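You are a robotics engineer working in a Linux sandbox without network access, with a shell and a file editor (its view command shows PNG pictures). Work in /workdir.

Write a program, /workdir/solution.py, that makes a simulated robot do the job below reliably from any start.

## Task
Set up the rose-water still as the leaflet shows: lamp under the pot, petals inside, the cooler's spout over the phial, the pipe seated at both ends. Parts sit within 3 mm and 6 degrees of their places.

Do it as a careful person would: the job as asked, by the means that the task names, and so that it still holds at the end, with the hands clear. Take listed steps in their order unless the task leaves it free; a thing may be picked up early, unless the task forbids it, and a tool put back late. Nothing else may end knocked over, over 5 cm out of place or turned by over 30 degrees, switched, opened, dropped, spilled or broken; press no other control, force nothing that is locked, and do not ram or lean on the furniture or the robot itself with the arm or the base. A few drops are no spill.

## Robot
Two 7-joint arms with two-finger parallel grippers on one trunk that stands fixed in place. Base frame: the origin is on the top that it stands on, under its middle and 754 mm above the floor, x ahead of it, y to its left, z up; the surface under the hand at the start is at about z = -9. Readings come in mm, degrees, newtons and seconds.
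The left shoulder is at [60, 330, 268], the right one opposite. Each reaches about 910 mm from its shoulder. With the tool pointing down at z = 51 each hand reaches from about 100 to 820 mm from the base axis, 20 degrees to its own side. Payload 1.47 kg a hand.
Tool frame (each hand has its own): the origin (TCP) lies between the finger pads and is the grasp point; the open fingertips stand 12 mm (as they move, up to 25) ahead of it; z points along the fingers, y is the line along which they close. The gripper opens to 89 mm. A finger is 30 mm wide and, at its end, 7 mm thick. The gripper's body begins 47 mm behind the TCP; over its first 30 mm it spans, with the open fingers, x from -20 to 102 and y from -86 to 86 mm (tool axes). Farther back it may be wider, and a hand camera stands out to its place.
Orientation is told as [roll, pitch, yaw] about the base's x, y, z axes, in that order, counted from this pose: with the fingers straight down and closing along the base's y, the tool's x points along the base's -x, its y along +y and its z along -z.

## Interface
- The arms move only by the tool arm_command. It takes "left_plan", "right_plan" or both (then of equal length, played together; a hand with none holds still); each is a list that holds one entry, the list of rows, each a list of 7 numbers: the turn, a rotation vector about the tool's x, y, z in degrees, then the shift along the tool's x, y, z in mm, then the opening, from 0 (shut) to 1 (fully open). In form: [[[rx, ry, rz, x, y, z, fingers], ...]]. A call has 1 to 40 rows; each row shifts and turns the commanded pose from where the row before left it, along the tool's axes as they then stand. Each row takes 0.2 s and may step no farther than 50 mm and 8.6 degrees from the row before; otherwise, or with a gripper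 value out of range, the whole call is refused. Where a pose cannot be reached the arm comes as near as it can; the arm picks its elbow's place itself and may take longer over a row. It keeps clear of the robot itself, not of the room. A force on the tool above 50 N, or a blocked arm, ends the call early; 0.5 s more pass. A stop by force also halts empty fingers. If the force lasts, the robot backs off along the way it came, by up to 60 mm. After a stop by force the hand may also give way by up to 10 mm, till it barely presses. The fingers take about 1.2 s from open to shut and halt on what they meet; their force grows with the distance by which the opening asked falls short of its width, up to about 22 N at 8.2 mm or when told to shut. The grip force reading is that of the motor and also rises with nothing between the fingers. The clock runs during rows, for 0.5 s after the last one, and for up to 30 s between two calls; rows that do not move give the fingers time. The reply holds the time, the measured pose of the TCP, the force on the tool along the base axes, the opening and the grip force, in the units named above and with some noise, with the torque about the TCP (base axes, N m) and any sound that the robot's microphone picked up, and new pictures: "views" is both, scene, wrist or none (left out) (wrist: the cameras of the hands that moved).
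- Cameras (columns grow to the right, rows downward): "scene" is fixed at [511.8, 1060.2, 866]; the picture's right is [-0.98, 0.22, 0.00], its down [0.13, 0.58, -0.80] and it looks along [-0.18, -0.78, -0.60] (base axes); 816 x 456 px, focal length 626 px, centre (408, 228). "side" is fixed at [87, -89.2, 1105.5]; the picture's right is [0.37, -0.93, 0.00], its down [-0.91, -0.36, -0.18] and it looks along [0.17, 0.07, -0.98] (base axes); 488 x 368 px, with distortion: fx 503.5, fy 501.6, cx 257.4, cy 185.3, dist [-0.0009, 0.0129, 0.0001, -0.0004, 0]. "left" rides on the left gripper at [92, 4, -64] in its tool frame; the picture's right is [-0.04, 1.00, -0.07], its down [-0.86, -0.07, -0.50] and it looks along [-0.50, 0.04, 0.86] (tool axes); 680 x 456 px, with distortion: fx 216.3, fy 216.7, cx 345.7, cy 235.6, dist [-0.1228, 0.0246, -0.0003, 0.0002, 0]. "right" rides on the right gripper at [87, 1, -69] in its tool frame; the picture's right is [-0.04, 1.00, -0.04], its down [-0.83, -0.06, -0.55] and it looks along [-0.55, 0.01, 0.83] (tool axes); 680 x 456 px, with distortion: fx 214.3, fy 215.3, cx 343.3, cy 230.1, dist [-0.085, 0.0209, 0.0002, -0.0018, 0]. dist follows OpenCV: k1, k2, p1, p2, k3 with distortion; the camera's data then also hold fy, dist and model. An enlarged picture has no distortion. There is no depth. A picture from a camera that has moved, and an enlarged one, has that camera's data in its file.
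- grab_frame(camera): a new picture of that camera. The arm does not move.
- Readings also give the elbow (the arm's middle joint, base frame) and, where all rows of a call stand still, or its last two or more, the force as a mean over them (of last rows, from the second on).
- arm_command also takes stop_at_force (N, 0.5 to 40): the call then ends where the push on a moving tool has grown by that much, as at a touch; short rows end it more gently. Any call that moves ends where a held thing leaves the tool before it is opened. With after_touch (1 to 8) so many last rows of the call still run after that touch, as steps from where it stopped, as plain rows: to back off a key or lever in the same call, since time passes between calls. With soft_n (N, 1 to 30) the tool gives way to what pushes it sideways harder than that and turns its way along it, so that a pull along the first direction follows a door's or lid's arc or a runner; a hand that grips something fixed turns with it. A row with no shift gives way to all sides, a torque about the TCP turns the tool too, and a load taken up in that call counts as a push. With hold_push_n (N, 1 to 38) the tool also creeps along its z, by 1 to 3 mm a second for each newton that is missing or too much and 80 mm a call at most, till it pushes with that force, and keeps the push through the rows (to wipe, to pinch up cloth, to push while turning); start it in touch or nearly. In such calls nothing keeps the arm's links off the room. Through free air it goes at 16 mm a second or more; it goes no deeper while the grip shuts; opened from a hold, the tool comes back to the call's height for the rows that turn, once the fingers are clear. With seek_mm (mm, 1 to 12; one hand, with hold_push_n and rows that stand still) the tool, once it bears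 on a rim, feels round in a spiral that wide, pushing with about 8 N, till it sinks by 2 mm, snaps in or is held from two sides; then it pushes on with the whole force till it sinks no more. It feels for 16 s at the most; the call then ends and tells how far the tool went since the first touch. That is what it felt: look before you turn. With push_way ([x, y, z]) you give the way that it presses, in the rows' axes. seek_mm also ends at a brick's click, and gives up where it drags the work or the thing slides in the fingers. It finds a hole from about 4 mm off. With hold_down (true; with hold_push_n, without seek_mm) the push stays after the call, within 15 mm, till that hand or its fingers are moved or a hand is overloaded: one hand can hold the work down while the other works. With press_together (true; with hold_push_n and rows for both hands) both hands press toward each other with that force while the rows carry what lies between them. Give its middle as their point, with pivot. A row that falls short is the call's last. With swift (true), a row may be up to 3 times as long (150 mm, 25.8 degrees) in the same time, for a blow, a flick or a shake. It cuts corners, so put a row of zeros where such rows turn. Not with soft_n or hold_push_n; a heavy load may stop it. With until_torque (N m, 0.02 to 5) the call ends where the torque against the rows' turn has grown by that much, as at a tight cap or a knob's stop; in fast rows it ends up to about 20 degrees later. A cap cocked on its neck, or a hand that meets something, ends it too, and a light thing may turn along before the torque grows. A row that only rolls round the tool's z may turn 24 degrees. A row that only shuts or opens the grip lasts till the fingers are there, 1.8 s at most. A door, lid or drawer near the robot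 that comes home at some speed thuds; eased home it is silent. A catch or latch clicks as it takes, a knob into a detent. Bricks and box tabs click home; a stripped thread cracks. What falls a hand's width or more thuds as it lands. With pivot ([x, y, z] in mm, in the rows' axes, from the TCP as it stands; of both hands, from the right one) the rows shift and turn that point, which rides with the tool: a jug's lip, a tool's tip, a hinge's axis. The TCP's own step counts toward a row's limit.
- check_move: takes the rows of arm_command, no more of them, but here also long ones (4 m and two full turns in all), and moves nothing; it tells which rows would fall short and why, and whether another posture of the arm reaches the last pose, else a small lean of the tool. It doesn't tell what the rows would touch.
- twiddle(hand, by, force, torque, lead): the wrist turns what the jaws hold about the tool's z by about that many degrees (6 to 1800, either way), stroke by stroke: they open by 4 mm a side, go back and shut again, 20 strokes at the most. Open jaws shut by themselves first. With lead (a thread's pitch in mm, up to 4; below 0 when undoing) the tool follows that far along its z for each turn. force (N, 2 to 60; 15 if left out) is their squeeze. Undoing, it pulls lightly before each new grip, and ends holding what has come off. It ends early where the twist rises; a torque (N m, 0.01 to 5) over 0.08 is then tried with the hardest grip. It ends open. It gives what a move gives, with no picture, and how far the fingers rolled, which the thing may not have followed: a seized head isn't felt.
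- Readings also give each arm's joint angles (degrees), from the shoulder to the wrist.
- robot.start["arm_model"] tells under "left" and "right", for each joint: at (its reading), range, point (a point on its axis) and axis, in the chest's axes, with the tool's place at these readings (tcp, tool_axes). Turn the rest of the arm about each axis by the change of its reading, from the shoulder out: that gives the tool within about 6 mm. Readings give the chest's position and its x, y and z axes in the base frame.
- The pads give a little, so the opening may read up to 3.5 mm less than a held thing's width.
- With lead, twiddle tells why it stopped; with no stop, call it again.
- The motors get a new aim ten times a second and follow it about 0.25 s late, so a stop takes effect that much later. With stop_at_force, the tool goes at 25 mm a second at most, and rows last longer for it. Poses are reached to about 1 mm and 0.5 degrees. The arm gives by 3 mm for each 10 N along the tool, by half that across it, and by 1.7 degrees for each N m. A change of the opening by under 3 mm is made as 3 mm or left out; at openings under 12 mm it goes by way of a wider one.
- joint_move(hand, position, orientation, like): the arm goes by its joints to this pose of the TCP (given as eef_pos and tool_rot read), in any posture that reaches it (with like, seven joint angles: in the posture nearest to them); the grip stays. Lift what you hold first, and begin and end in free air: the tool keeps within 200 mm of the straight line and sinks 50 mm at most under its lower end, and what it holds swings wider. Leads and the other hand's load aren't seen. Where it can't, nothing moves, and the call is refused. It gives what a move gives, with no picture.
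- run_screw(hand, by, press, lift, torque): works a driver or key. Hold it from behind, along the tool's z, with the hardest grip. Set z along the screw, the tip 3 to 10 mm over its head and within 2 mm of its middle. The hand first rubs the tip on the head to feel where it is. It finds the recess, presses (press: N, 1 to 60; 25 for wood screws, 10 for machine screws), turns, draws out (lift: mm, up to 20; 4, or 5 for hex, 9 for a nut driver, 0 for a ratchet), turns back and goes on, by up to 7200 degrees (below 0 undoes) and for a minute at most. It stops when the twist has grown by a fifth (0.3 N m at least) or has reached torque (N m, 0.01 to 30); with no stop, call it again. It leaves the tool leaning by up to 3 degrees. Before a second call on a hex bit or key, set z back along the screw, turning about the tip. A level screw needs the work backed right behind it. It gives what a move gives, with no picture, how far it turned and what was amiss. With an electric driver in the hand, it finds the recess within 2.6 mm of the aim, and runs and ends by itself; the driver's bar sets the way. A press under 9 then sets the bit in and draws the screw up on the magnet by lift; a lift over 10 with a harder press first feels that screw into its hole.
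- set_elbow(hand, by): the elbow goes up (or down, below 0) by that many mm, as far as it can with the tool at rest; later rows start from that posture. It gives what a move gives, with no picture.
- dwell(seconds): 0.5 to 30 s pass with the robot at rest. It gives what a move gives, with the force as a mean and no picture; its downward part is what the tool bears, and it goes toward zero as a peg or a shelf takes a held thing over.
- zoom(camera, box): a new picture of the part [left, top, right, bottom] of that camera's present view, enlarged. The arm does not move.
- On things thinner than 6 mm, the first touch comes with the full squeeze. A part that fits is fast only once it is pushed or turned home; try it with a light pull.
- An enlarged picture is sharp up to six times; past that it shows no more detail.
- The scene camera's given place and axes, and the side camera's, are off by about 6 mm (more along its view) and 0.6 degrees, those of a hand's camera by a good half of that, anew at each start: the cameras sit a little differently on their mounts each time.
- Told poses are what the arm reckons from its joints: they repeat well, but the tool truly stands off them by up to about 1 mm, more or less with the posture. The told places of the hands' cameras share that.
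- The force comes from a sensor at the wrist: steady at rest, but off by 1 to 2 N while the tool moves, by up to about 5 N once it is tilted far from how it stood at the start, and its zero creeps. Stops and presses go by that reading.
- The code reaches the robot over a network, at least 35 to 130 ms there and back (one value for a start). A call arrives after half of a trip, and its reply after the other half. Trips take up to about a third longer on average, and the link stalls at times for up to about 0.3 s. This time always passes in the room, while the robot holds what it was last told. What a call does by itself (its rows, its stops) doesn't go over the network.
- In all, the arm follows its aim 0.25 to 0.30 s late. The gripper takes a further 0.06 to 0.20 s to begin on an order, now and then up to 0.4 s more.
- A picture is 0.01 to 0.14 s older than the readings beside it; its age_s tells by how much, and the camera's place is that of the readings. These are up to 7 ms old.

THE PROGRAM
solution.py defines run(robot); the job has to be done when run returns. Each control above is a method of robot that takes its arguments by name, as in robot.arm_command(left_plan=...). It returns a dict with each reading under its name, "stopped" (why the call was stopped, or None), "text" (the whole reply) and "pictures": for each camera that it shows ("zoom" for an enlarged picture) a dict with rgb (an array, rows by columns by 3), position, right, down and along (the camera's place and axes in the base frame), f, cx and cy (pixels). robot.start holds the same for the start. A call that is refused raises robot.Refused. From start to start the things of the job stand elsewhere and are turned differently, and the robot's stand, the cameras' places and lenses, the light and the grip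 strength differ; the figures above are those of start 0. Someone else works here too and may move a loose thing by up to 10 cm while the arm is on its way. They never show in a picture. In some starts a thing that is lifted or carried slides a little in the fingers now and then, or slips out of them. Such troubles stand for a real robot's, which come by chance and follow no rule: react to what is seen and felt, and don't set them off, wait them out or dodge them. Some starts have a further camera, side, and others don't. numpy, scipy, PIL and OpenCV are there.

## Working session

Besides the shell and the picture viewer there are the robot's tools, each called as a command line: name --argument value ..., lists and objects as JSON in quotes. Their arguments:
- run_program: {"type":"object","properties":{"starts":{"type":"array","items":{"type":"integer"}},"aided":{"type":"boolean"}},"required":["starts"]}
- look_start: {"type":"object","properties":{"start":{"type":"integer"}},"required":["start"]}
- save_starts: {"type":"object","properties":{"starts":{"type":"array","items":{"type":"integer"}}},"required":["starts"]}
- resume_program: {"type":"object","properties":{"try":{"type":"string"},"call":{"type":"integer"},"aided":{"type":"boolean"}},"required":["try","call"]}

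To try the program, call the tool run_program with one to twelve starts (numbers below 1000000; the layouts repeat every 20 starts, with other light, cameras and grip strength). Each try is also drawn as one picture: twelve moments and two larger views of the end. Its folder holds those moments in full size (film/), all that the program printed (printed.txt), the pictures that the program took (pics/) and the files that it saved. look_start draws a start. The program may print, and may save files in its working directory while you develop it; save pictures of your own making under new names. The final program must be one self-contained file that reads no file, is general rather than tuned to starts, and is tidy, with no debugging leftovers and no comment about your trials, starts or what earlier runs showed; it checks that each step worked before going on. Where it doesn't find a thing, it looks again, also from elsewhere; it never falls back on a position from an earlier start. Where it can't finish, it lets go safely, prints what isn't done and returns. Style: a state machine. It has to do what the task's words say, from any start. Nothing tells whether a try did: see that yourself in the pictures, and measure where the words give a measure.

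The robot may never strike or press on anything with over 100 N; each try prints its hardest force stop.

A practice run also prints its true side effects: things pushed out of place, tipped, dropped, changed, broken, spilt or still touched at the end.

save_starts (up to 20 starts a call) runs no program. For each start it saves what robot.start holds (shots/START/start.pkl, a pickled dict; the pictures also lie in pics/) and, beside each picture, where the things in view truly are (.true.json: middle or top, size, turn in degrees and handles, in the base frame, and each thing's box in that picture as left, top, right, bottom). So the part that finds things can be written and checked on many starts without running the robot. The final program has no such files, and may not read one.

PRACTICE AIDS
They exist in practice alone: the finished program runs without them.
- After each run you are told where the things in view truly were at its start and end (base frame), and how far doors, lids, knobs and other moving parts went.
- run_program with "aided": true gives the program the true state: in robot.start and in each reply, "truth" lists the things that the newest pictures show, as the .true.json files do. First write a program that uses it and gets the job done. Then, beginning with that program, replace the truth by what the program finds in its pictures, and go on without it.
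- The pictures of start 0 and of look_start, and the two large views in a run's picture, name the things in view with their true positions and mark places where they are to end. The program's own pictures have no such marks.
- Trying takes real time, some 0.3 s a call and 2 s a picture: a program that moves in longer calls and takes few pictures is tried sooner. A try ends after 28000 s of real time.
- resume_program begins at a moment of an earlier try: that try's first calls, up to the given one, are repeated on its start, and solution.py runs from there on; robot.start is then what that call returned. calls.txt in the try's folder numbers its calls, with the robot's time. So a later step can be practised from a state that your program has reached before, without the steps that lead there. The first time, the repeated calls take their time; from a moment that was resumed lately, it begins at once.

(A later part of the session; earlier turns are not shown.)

```bash
cd /workdir && ls && wc -l src/*.py && cat build.sh && cat dev.py && cat rep2.sh
```

```text
base.py
build.sh
dev.py
dims.json
dims.py
drop.py
fitdims.py
fitdims2.py
jm.py
kin.py
lib.py
mos.py
pics
rect.py
rep.sh
rep2.sh
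runs
sf.py
shots
solution.py
src
start0
sub.py
tl.py
w
  120 src/a_geom.py
  146 src/b_shape.py
  165 src/c_parts.py
   40 src/c_robot.py
  142 src/d_view.py
  179 src/e_find.py
  157 src/f_arm.py
  206 src/g_plan.py
  601 src/h_job.py
 1756 total
#!/bin/bash
cd /workdir; if [ "$1" = final ]; then cat src/*.py > solution.py; else cat src/*.py dev.py $1 > solution.py; fi; python3 -c "import solution" && wc -l solution.py


# ======== development tracing
import pickle as _pk, time as _tm, traceback as _tb
np.set_printoptions(precision=2,suppress=True,linewidth=200)
_L=[]; _n=[0]; _depth=[0]; _F=[]
def _log(*a): _L.append(' '.join(map(str,a)))
_print=print
def print(*a): _log('PRINT',*a)
def _vd(v): return (dict(rgb=v.rgb,f=v.focal[0],fy=v.focal[1],cx=v.centre[0]+.5,cy=v.centre[1]+.5),(v.camera.R,v.camera.t),(v.tool.R,v.tool.t),v.width)
def _td(t): return t and (t.kind.name,t.pose.R,t.pose.t,float(t.kind.shape.skin[:,2].max()))
_match=match
def match(thing,views,others,spread,reach,load=None,**k):
    x,q=_match(thing,views,others,spread,reach,load,**k)
    if not _depth[0]:
        new=Thing(thing.kind,nudged(thing,x))
        _log(f'  fit#{len(_F)}',thing.kind.name,len(views),f'q {q:.2f}','dx',x[:6],x[6:] if len(x)>7 else '','at',new.pose.t,f'tilt {new.pose.tilt:.1f}','' if thing.kind.round else f'yaw {heading(new.pose.R[:,0]):.1f}')
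        _F.append((_td(thing),_td(new),[_vd(v) for v in views],[_td(o) for o in others],_td(load),spread,reach,q))
    return x,q
_search=search
def search(kind,stances,views,others,*a,**k):
    _depth[0]+=1; t=_tm.time()
    try: th,sc=_search(kind,stances,views,others,*a,**k)
    finally: _depth[0]-=1
    _log(f'  search#{len(_F)}',kind.name,len(stances),f'{sc:.2f}',th and (th.middle,round(float(th.pose.tilt),1),round(float(heading(th.pose.R[:,0])))),f'{_tm.time()-t:.1f}s')
    _F.append((_td(Thing(kind,Pose())),_td(th),[_vd(v) for v in views],[_td(o) for o in others],None,None,0,sc))
    return th,sc
_fm=fit_mount
def fit_mount(m,v):
    r=_fm(m,v); _log('  mount',r[0].t-m.t,turn_vector(r[0].R@m.R.T),round(r[1],2)); return r
_follow=Arm.follow
def _f(s,poses,*a,**k):
    r=_follow(s,poses,*a,**k)
    _log('  follow',s.name[0],len(poses),'->',s.tool.t,"err",s.tool.t-poses[-1].t,f'{norm(turn_vector(s.tool.R.T@poses[-1].R)):.1f}d w {s.width} F',s.force,(r or '')[:90]); return r
Arm.follow=_f
_swing=Arm.swing
def _s(s,t):
    r=_swing(s,t); _log('  swing',s.name[0],t.t.round(),'' if r else ('FAILED',s.posture(t)[0]),s.joints.round()); return r
Arm.swing=_s
_cf=Arm.can_follow
def _c(s,p):
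    r=_cf(s,p)
    if not r: _log('  cannot follow',len(p),p[-1].t,_last[0][:300])
    return r
Arm.can_follow=_c
_last=['']; _clock=[0]
class _Spy:
    def __init__(s,r): s._r=r; s.start=r.start; s.Refused=r.Refused
    def __getattr__(s,n):
        def call(**k):
            try: o=getattr(s._r,n)(**k)
            except s.Refused as e: _log('  REFUSED',n,str(e)[:200]); raise
            _last[0]=o.get('text',''); _clock[0]=o.get('clock',_clock[0])
            for key in o:
                if 'sound' in key or 'heard' in key: _log('  SOUND',o[key])
            _truth(o)
            return o
        return call
_T={}
_N=dict(stand='still stand',lamp='spirit lamp',phial='blue phial',pot='copper still pot',basket='petal basket',dome='onion dome',cooler='coil cooler',pipe='swan-neck pipe')
_TL={}
def _truth(o):
    tr=o.get('truth')
    if not tr: return
    for t in (tr['things'] if isinstance(tr,dict) else tr):
        if not all(k in t for k in ('tilt','yaw','size','centre')): continue
        p=_TL.get(t['name']); _T[t['name']]=t
        held=_J and _J[0].load is not None and _N[_J[0].name]==t['name']
        if not held and (p is None or norm(np.subtract(p['centre'],t['centre']))>2.5 or abs(p['tilt']-t['tilt'])>2):
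            if p: _log('  TRUTH',t['name'],p['centre'],'->',t['centre'],'yaw',t['yaw'],'tilt',t['tilt'],'size',t['size'])
            _TL[t['name']]=t
def _verdict():
    if 'still stand' not in _T: return
    st=_T['still stand']; s=max(st['size'])/300; yaw=st['yaw']
    if 'stand' in _J[0].things:
        y=heading(_J[0].things['stand'].pose.R[:,0])
        if abs(wrap(y-yaw))<1: yaw=y
    o='VERDICT'; ok=True
    for n,(x,z) in dict(lamp=(-85,37.5),phial=(112,50.5),pot=(-85,112.5),basket=(-85,151.5),dome=(-85,186),cooler=(68.5,147.3),pipe=(-17.5,228)).items():
        t=_T.get(_N[n])
        if not t: o+=f' {n}:?'; continue
        d=rz(-yaw)@(np.subtract(t['centre'],st['centre']))-np.array([x,0,z-48])*s
        a=max(t['tilt'],abs(wrap(t['yaw']-yaw)) if n in('cooler','pipe') else 0)
        o+=f' {n}:{norm(d):.1f}/{a:.0f}'; ok&=norm(d)<3 and a<6
    _log(o,'OK' if ok else 'BAD',f't={_clock[0]}')
_J=[]
_seated=Job.seated
def _se(s,n,**k):
    r=_seated(s,n,**k)
    if all(c in s.things for c in s.kinds[n].rests_on):
        off=s.seat_of(n).inv@s.things[n].pose; m=s.kinds[n].shape.skin[:,2].max()/2*Z
        if norm(off.t)<60: _log('  seated',n,r,off(m)-m,f'tilt {off.tilt:.1f}','' if s.kinds[n].round else turn_vector(off.R))
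    return r
Job.seated=_se
for _k in [k for k in vars(Job) if k.startswith('do_')]:
    def _w(s,_o=getattr(Job,_k),_k=_k):
        _log(f'== {_k[3:].upper()} {s.name} t={_clock[0]} real={_tm.time()-_T0:.0f}'); return _o(s)
    setattr(Job,_k,_w)
_T0=_tm.time()
def run(robot):
    try:
        _truth(robot.start); spy=_Spy(robot); _J.append(Job(spy)); _J[0].run()
        if _T: spy.grab_frame(camera='scene'); _verdict()
    except Exception: _log('CRASH',_tb.format_exc()); _print('CRASH')
    finally:
        open('log.txt','w').write('\n'.join(_L)+'\n'); _pk.dump(_F,open('fits.pkl','wb'))
#!/bin/bash
cd /workdir; for d in runs/$1*; do echo "## $d"; grep -E "^PRINT|VERDICT|CRASH|Error|TRUTH.*tilt ([4-9]|[0-9][0-9]+) " $d/log.txt | grep -v -E "is set up" | sed -E 's/^PRINT //; s/TRUTH [a-z -]* \[[^]]*\] ->//; s/ size.*//; s/\.0//g' | cut -c1-${3:-110} | uniq -c | sed 's/^ *1 //' | head -${2:-24}; done
```

```bash
cd /workdir && cat src/a_geom.py src/b_shape.py src/c_parts.py src/c_robot.py
```

```text
from collections import Counter
from contextlib import suppress
from copy import copy
from dataclasses import dataclass, replace
from enum import Enum, auto
from functools import cached_property, reduce
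from itertools import chain, cycle, islice, product
from typing import Callable, NamedTuple

import cv2
import numpy as np
from scipy.spatial import Delaunay, cKDTree
from scipy.spatial.transform import Rotation

# ---------------------------------------------------------------- geometry

X, Y, Z = np.eye(3)
FINGERS_DOWN = np.diag([-1.0, 1.0, -1.0])


def unit(v):
    v = np.asarray(v, float)
    return v / np.maximum(np.linalg.norm(v, axis=-1, keepdims=True), 1e-12)


def norm(v):
    return np.linalg.norm(v, axis=-1)


def dot(a, b):
    return (a * b).sum(-1)


def wrap(degrees):
    return (degrees + 180) % 360 - 180


def heading(v):
    return np.degrees(np.arctan2(v[1], v[0]))


def angle_between(a, b):
    return np.degrees(np.arccos(np.clip(dot(unit(a), unit(b)), -1, 1)))


def turn(vector):
    """Rotation matrix of a rotation vector in degrees."""
    return Rotation.from_rotvec(np.array(vector, float), degrees=True).as_matrix()


def turn_vector(matrix):
    return Rotation.from_matrix(matrix).as_rotvec(degrees=True)


def turn_onto(a, b):
    """The shortest rotation that takes direction a to direction b."""
    axis = np.cross(a, b)
    return turn((unit(axis) if norm(axis) > 1e-9 else X) * angle_between(a, b))


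def plane_turn(degrees, i, j):
    a = np.radians(degrees)
    m = np.zeros(np.shape(a) + (3, 3))
    m[..., i, i] = m[..., j, j] = np.cos(a)
    m[..., j, i] = np.sin(a)
    m[..., i, j] = -m[..., j, i]
    m[..., 3 - i - j, 3 - i - j] = 1
    return m


def rz(degrees):
    return plane_turn(degrees, 0, 1)


def ry(degrees):
    return plane_turn(degrees, 2, 0)


def rx(degrees):
    return plane_turn(degrees, 1, 2)


def spokes(count):
    """Level unit vectors, evenly spread round the circle."""
    return rz((np.arange(int(count)) + 0.5) * 360 / int(count)) @ X


def grid(low, high, step):
    """Points at z = 0 that cover a rectangle."""
    xs, ys = (np.linspace(low[k], high[k], int((high[k] - low[k]) / step) + 1) for k in (0, 1))
    return (xs[:, None, None] * X + ys[:, None] * Y).reshape(-1, 3)


class Pose:
    """A rigid placement: pose(points) maps own coordinates to the parent's."""

    def __init__(self, R=np.eye(3), t=(0, 0, 0)):
        self.R, self.t = np.array(R, float), np.array(t, float)

    def __call__(self, points):
        return np.asarray(points, float) @ self.R.T + self.t

    def __matmul__(self, other):
        return Pose(self.R @ other.R, self(other.t))

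    @property
    def inv(self):
        return Pose(self.R.T, -self.t @ self.R)

    @property
    def tilt(self):
        return angle_between(self.R[:, 2], Z)

    def shifted(self, by):
        return Pose(self.R, self.t + by)

    def turned(self, R, about):
        return Pose(R @ self.R, about + R @ (self.t - about))


# ---------------------------------------------------------------- shapes

SKIN_SPACING = 6.0


def box_crossings(boxes, points, ray):
    """Box by box (low, high): how many ray lengths from each point its line enters and leaves."""
    ray = np.where(np.abs(ray) < 1e-9, 1e-9, ray)
    for low, high in boxes:
        a, b = ((low - points) / ray).T, ((high - points) / ray).T
        yield reduce(np.maximum, np.minimum(a, b)), reduce(np.minimum, np.maximum(a, b))


def behind_boxes(boxes, points, eye):
    hidden = np.zeros(len(points), bool)
    for enter, leave in box_crossings(boxes, points, eye - points):
        hidden |= (enter < leave) & (leave > 0) & (enter < 1)
    return hidden


def headroom(boxes, pose, points, margin, up=Z):
    """How far the boxes, grown by the margin, stand above the points (below 0: how far too low)."""
    crossings = box_crossings(boxes + [[-margin], [margin]], pose.inv(points), up @ pose.R)
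    return min(enter[enter < leave].min(initial=np.inf) for enter, leave in crossings)


def lowest(boxes, pose):
    return pose.t[2] + (boxes * pose.R[2]).min(1).sum(1).min()


class Shape:
    """A solid of turned pieces, tubes and boxes that knows which edges it shows to an eye."""

    def __init__(self, spacing):
        self.spacing = spacing
        self.cones = np.zeros((0, 11))    # origin, axis, r1, z1, r2, z2, weight
        self.edges = np.zeros((0, 14))    # point, tangent, two face normals, two weights
        self.skin = np.zeros((0, 3))
        self.boxes = []

    def scaled(self, scale):
        shape = Shape(self.spacing)
        shape.cones = self.cones * np.repeat([scale, 1, scale, 1], [3, 3, 4, 1])
        shape.edges = self.edges * np.repeat([scale, 1], [3, 11])
        shape.skin = self.skin * scale
        shape.boxes = [(low * scale, high * scale) for low, high in self.boxes]
        return shape

    def add_edge(self, points, tangents, n1, n2, crease, weight):
        columns = [np.broadcast_to(c, (len(points), np.shape(c)[-1]))
                   for c in (points, tangents, n1, n2, [crease * weight, weight])]
        self.edges = np.vstack([self.edges, np.hstack(columns)])

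    def lathe(self, profile, at=(0, 0, 0), axis=Z, weight=1.0):
        """The profile runs out, up and in as (radius, height, how well that crease shows)."""
        profile, at = np.array(profile, float), np.array(at, float)
        upright = turn_onto(Z, axis)
        steps = unit(np.diff(profile[:, :2], axis=0))
        normals = np.c_[steps[:, 1], -steps[:, 0]]
        self.cones = np.vstack([self.cones] + [np.r_[at, axis, a[:2], b[:2], weight]
                                               for a, b in zip(profile, profile[1:])])
        for (r, z, crease), n1, n2 in zip(profile[1:], normals, normals[1:]):
            out = spokes(max(12, 2 * np.pi * r / self.spacing)) @ upright.T
            self.add_edge(at + r * out + z * axis, np.cross(axis, out),
                          n1[0] * out + n1[1] * axis, n2[0] * out + n2[1] * axis, crease, weight)
        for a, b in zip(profile[:, :2], profile[1:, :2]):
            for r, z in np.linspace(a, b, int(norm(b - a) / SKIN_SPACING) + 2):
                ring = r * spokes(max(6, 2 * np.pi * r / SKIN_SPACING)) + z * Z
                self.skin = np.vstack([self.skin, at + ring @ upright.T])
        self.skin = np.unique(self.skin.round(2), axis=0)
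        return self

    def tube(self, path, radius, weight=1.0):
        path = np.array(path, float)
        for a, b in zip(path, path[1:]):
            self.lathe([(radius, 0, 0), (radius, norm(b - a), 0)], a, unit(b - a), weight)
        return self

    def line(self, a, b, n1, n2, crease=1.0, weight=1.0):
        a, b = np.array(a, float), np.array(b, float)
        count = int(norm(b - a) / self.spacing + 0.63)
        share = (np.arange(count)[:, None] + 0.5) / count
        self.add_edge(a + share * (b - a), unit(b - a), n1, n2, crease, weight)
        return self

    def slab(self, length, width, height):
        half = np.array([length, width, 0]) / 2
        self.boxes.append((-half, half + height * Z))
        self.skin = np.vstack([self.skin, -half, half, grid(-half, half, SKIN_SPACING) + height * Z])
        for out, along in ((X, Y), (-X, Y), (Y, X), (-Y, X)):
            a, b = (out - along) * half, (out + along) * half
            self.line(a + height * Z, b + height * Z, out, Z, crease=0.2)
            self.line(a, b, out, -Z, crease=0, weight=0.5)
        return self

    def hides(self, points, eye):
        origin, axis = self.cones[:, :3], self.cones[:, 3:6]
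        r1, z1, r2, z2 = self.cones[:, 6:10].T
        dr, dz = r2 - r1, np.where(np.abs(z2 - z1) < 0.01, 0.01, z2 - z1)
        ray = points - eye
        eye_z, ray_z = dot(eye - origin, axis), ray @ axis.T
        r0, growth = r1 + dr / dz * (eye_z - z1), dr / dz * ray_z
        a = dot(ray, ray)[:, None] - ray_z ** 2 - growth ** 2
        b = ray @ (eye - origin).T - eye_z * ray_z - r0 * growth
        c = dot(eye - origin, eye - origin) - eye_z ** 2 - r0 ** 2
        hidden = behind_boxes(self.boxes, points, eye)
        with np.errstate(invalid="ignore", divide="ignore"):
            root = np.sqrt(b * b - a * c)
            for t in ((-b - root) / a, (-b + root) / a):
                share = (eye_z + t * ray_z - z1) / dz
                hidden |= ((t > 0) & (t < 1) & (share >= 0) & (share <= 1)).any(1)
        return hidden

    def flanks(self, eye):
        """Where the sight lines graze the cones: points, tangents, normals and weights."""
        origin, axis = self.cones[:, :3], self.cones[:, 3:6]
        r1, z1, r2, z2, weight = self.cones[:, 6:].T
        length = np.hypot(r2 - r1, z2 - z1)
        nr, nz = (z2 - z1) / length, (r1 - r2) / length
        eye_z = dot(eye - origin, axis)
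        side = eye - origin - eye_z[:, None] * axis
        cos = (nr * r1 + nz * (z1 - eye_z)) / (nr * norm(side) + 1e-12)
        counts = np.where(np.abs(cos) < 1, np.maximum(1, length / self.spacing + 0.63), 0).astype(int)
        i = np.repeat(np.arange(len(counts)), counts)
        share = (np.arange(len(i)) - (np.cumsum(counts) - counts)[i] + 0.5) / counts[i]
        sin = np.r_[np.sqrt(1 - cos[i] ** 2), -np.sqrt(1 - cos[i] ** 2)][:, None]
        i, share = np.r_[i, i], np.r_[share, share][:, None]
        out = cos[i, None] * unit(side)[i] + sin * np.cross(axis, unit(side))[i]
        a = origin[i] + r1[i, None] * out + z1[i, None] * axis[i]
        b = origin[i] + r2[i, None] * out + z2[i, None] * axis[i]
        return a + share * (b - a), unit(b - a), nr[i, None] * out + nz[i, None] * axis[i], weight[i]

    def outline(self, eye, most):
        """Up to so many points on the visible edges, with their tangents and weights."""
        point, tangent, n1, n2 = (self.edges[:, k:k + 3] for k in (0, 3, 6, 9))
        faces = (dot(eye - point, n1) > 0).astype(int) + (dot(eye - point, n2) > 0)
        weight = np.choose(faces, [0, self.edges[:, 13], self.edges[:, 12]])
        point, tangent, normal, weight = (np.concatenate(pair) for pair in zip(
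            (point, tangent, unit(n1 + n2), weight), self.flanks(eye)))
        keep = np.flatnonzero(weight > 0)
        keep = keep[~self.hides(point[keep] + 0.15 * normal[keep], eye)]
        if len(keep) > most:
            keep = keep[np.linspace(0, len(keep) - 1, most).astype(int)]
        return point[keep], tangent[keep], weight[keep]




# ---------------------------------------------------------------- the still's parts at nominal size

TRIPOD, PEDESTAL, PHIAL_RING = -85 * X, 50 * X, 112 * X
PIPE_HIGH_TIP, PIPE_LOW_TIP = np.array([-67.5, 0, 14.2]), np.array([67.5, 0, 0.0])


def socket_profile(foot, top):
    return [(9.05, foot, 0.6), (9.05, top, 0.7), (7, top, 0.4), (5.55, top - 1.65, 1), (5.55, foot + 1, 0),
            (0, foot + 1, 0)]


def stand_shape():
    shape = Shape(2.5).slab(299.4, 135.4, 17.2)
    shape.lathe([(45, 66.4, 0), (47.9, 66.4, 0.3), (47.9, 72.2, 0.3), (42.9, 72.2, 0.1), (40, 69.2, 0.3),
                 (40, 66.4, 0.3), (45, 66.4, 0)], TRIPOD)
    for out in rz([-30, 90, 210]) @ X:
        shape.tube([TRIPOD + 56.7 * out + 17.2 * Z, TRIPOD + 45.8 * out + 66.4 * Z], 2.8, weight=0.6)
    shape.lathe([(28, 0, 0), (27, 0, 0.5), (27, 6.8, 0.3), (25.3, 6.8, 0.3), (25.3, 0, 0.5), (0, 0, 0)],
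                TRIPOD + 17.2 * Z, weight=0.7)
    shape.lathe([(22, 0, 0), (22, 6, 0.5), (10.8, 12.9, 0.3), (10.8, 65, 0), (32.8, 65, 0), (32.8, 71, 0.3),
                 (31, 71, 0)], PEDESTAL + 17.2 * Z, weight=0.4)
    shape.lathe([(32, 0, 0), (31, 0, 0.4), (31, 7.6, 1), (30, 7.6, 0), (28.6, 6, 1), (28.6, 0, 0.4), (0, 0, 0)],
                PEDESTAL + 88.2 * Z)
    return shape.lathe([(24, 0, 0), (23.2, 0, 0.2), (23.2, 8, 1), (22.2, 8, 0), (21, 6.4, 1), (21, 0, 0.3), (0, 0, 0)],
                       PHIAL_RING + 17.2 * Z)


def lamp_shape():
    return Shape(1.2).lathe([(0, 0, 0), (23.9, 0, 1), (24, 13.45, 0.6), (19, 17.5, 0), (9, 19.5, 0.3),
                             (9, 34.6, 0.8), (3, 34.6, 0.6), (3, 38.6, 0.3), (0, 38.6, 0)])


def phial_shape():
    return Shape(1.2).lathe([(0, 0, 0), (19.8, 0, 0.5), (20, 1.5, 0), (20, 41.4, 0.5), (9.85, 52.3, 0.3),
                             (9.85, 62.1, 0), (11.05, 64.6, 0.6), (7.85, 64.6, 0.8), (7.85, 47, 0), (0, 47, 0)])


def pot_shape():
    return Shape(2.0).lathe([(0, 0, 0), (27, 0, 0.5), (50.15, 16.65, 0), (56.1, 36.9, 0), (50.3, 54.3, 0),
                             (29.25, 71.3, 0.4), (29.25, 101.4, 0), (29.85, 103.6, 0.6), (27.4, 103.6, 1),
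                             (26.5, 73, 0), (0, 73, 0)])


def basket_shape():
    return Shape(1.2).lathe([(0, 0, 0), (18.5, 0, 0.5), (20.05, 1.5, 0), (20.05, 21.7, 0.3), (25.1, 21.7, 0.5),
                             (25.1, 24.7, 0.5), (3, 24.7, 0), (3, 49.8, 0), (6.5, 52.9, 0), (6.5, 63.9, 0),
                             (5, 66, 0.4), (0, 66, 0)])


def dome_shape():
    return Shape(1.3).lathe([(0, 0, 0), (24, 0, 0.5), (25.6, 1.6, 0), (25.6, 11.8, 0.3), (29.7, 11.8, 0.5),
                             (29.7, 14.9, 0.6), (26.3, 14.9, 0.2), (29.35, 28.4, 0), (25.1, 39.8, 0),
                             (12.2, 50.7, 0.3)] + socket_profile(54.1, 68.2))


def spout_shape():
    return Shape(1.6).tube([(28, 0, 18.1), (56.4, 0, 16.8), (61, 0, 13.6), (62.2, 0, 9.9), (62.2, 0, 1)], 2.8, 1.5)


def cooler_shape():
    shape = spout_shape().lathe([(0, 0, 0), (28, 0, 0.5), (28, 90.9, 0), (29, 94.4, 0.5), (24.8, 94.4, 1),
                                 (24.8, 63, 0), (0, 63, 0)])
    return shape.lathe([(0, 103.4, 0)] + socket_profile(103.4, 117.6))


def pipe_shape(tip_weight):
    shape = Shape(1.5).tube([(-67.5, 0, 35.8), (-67.5, 0, 51.4), (-66.2, 0, 58.4), (-61.1, 0, 63.2),
                             (-55.2, 0, 64.8), (55.3, 0, 53.2), (61.2, 0, 50.6), (66.3, 0, 44.1),
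                             (67.5, 0, 37.3), (67.5, 0, 21.4)], 4.3)
    for tip in (PIPE_HIGH_TIP, PIPE_LOW_TIP):
        shape.lathe([(0, 0, 0), (4.8, 0, 0.5), (4.8, 15, 0)], tip, weight=tip_weight)
        shape.lathe([(4.8, 15, 0), (4.8, 21.5, 1), (0, 21.5, 0)], tip, weight=max(tip_weight, 1))
    return shape


def holder_shape():
    """The two posts in which the pipe stands at first."""
    shape = Shape(2.0)
    for tip in (PIPE_HIGH_TIP, PIPE_LOW_TIP):
        shape.lathe([(11.5, -tip[2], 0), (11.5, 15, 0), (0, 15, 0)], tip)
    return shape


def ramp(value, zero, one):
    return np.clip((value - zero) / (one - zero), 0, 1)


def dark_wood(red, yellow, light):
    return ramp(light, 165, 105) * (0.4 + 0.6 * ramp(red, 0.05, 0.25))


def brass(red, yellow, _):
    return ramp(yellow - 0.7 * red, 0.0, 0.45)


def copper(red, yellow, _):
    return ramp(red, 0.2, 0.6) * ramp(yellow, -0.15, 0.05)


def blue_glass(red, yellow, _):
    return ramp(red + yellow, -0.05, -0.4)


def petals_and_steel(red, yellow, _):
    return np.maximum(ramp(red - 2 * yellow, 0, 0.4), 0.45 * ramp(np.abs(yellow - 0.05), 0.45, 0.25))


class Grip(NamedTuple):
    """A place on a part to take it by."""
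    height: float
    reach: float              # how far the pads may reach below it
    width: float
    aside: float = 0.0


@dataclass
class Kind:
    """What a part looks like, how it is held and where it belongs."""
    name: str
    shape: Shape
    tint: Callable            # how well a colour fits, from its redness, yellowness and lightness
    seat: tuple = (0, 0, 0)   # its foot in the stand's axes
    entry: float = 0.0        # how deep it sinks into its seat
    grips: tuple = ()         # the best first
    lying: tuple = ()         # rotations in which it can rest besides upright
    halfway: tuple = ()       # tilts at which it can be set down on its way back to upright
    rests_on: tuple = ("stand",)
    covered_by: str = ""
    push: float = 5.0         # the force with which it is set into its seat
    askew: float = 4.0        # by how many degrees it may be off when seated
    round: bool = True
    flat: bool = False
    spout: Shape = None
    in_hand: Shape = None     # its shape with the weight on the ends that go into the seat

    def scaled(self, scale):
        return replace(self, shape=self.shape.scaled(scale), seat=np.multiply(self.seat, scale),
                       entry=self.entry * scale, grips=[Grip(*np.multiply(grip, scale)) for grip in self.grips],
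                       spout=self.spout and self.spout.scaled(scale),
                       in_hand=self.in_hand and self.in_hand.scaled(scale))


def still_kinds():
    return [
        Kind("stand", stand_shape(), dark_wood, rests_on=(), round=False),
        Kind("holder", holder_shape(), dark_wood, rests_on=(), round=False),
        Kind("lamp", lamp_shape(), brass, seat=TRIPOD + 18.8 * Z, entry=6, covered_by="pot",
             grips=[Grip(27.5, 6.5, 18), Grip(7, 12, 48)], lying=ry([125, 90]), halfway=(45, 90)),
        Kind("phial", phial_shape(), blue_glass, seat=PHIAL_RING + 19 * Z, entry=7, covered_by="cooler",
             grips=[Grip(30, 13, 40), Grip(58.5, 5, 21)], lying=ry([90])),
        Kind("pot", pot_shape(), copper, seat=TRIPOD + 60.5 * Z, entry=12, covered_by="pipe",
             grips=[Grip(90, 14, 59)], lying=ry([36, 73, 112]), push=3.0, askew=2.0),
        Kind("basket", basket_shape(), petals_and_steel, seat=TRIPOD + 118.8 * Z, entry=45.4, covered_by="dome",
             grips=[Grip(59, 8, 13)], lying=ry([76, 115]), rests_on=("pot",)),
        Kind("dome", dome_shape(), copper, seat=TRIPOD + 152.5 * Z, entry=11.8, covered_by="pipe",
             grips=[Grip(61.5, 6.5, 18), Grip(28.4, 15, 59)], lying=ry([90, 110, 122]), rests_on=("pot",)),
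        Kind("cooler", cooler_shape(), copper, seat=PEDESTAL + 89 * Z, entry=7.6, covered_by="pipe",
             grips=[Grip(80, 16, 57), Grip(110.5, 7, 18)], lying=ry(90) @ rz([70, 180, -70]),
             askew=3.0, round=False, spout=spout_shape()),
        Kind("pipe", pipe_shape(0.3), copper, seat=(TRIPOD + PEDESTAL) / 2 + 194.4 * Z, entry=12,
             grips=[Grip(59, 13, 8.6), Grip(43, 14, 8.6, -67.5), Grip(29, 14, 8.6, 67.5)], lying=rx([90, -90]),
             rests_on=("dome", "cooler"), round=False, flat=True, in_hand=pipe_shape(2)),
    ]


# ---------------------------------------------------------------- the robot's build

FULL_OPENING = 89.0
PAD_HALF_WIDTH, PAD_THICKNESS = 15.0, 7.0
UPPER_ARM, FOREARM, WRIST = np.array([[52.5, 0, 293], [-77.5, 0, 342.5], [-76, 0, 97]])
FLANGE_TO_TCP = 150.0
HAND_BOXES = np.array([((-40, -52, -250), (40, 52, -70)), ((-56, -19, -122), (-30, 19, -79)),
                       ((70, -32, -100), (117, 32, -52)), ((30, -25, -150), (105, 25, -85))], float)


def tip_reach(width):
    """How far the fingertips stand ahead of the TCP at this opening (parallelogram linkage)."""
    return np.sqrt(55.0 ** 2 - (width / 2 - 9) ** 2) - 30.0


def gripper_boxes(width):
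    """Boxes (low, high) in the tool frame round the pads, their links and the palm."""
    y, tip = width / 2, tip_reach(width)
    finger = np.array([((-15, y, tip - 39), (15, y + 7.2, tip)),
                       ((-11, y + 7, tip - 42), (11, y + 14, tip - 9)),
                       ((-15, y + 2, tip - 54), (15, y + 20, tip - 37)),
                       ((-15, 13, -60), (15, y + 19, tip - 46)),
                       ((-9, y + 15, tip - 90), (9, y + 33, tip - 45)),
                       ((-9, y + 30, tip - 90), (9, min(y + 54, 86), tip - 54))])
    mirrored = finger * (1, 0, 1) - finger[:, ::-1] * Y
    return np.concatenate([finger, mirrored, [((-26, -53, -200), (26, 53, -46))]])


def pads_shape(width):
    """The edges of the two pads that the hand's camera sees against the room."""
    shape, tip = Shape(0.8), tip_reach(width)
    for side in (1, -1):
        inner, outer = side * width / 2, side * (width / 2 + PAD_THICKNESS)
        for a, b in (((-15, inner, tip - 5), (-15, inner, tip - 30)), ((-11, inner, tip), (11, inner, tip)),
                     ((13.8, inner, tip - 1.2), (13.8, outer, tip - 1.2)),
                     ((15, outer, tip - 4), (15, outer, tip - 12))):
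            shape.line(a, b, X, X)
    return shape
```

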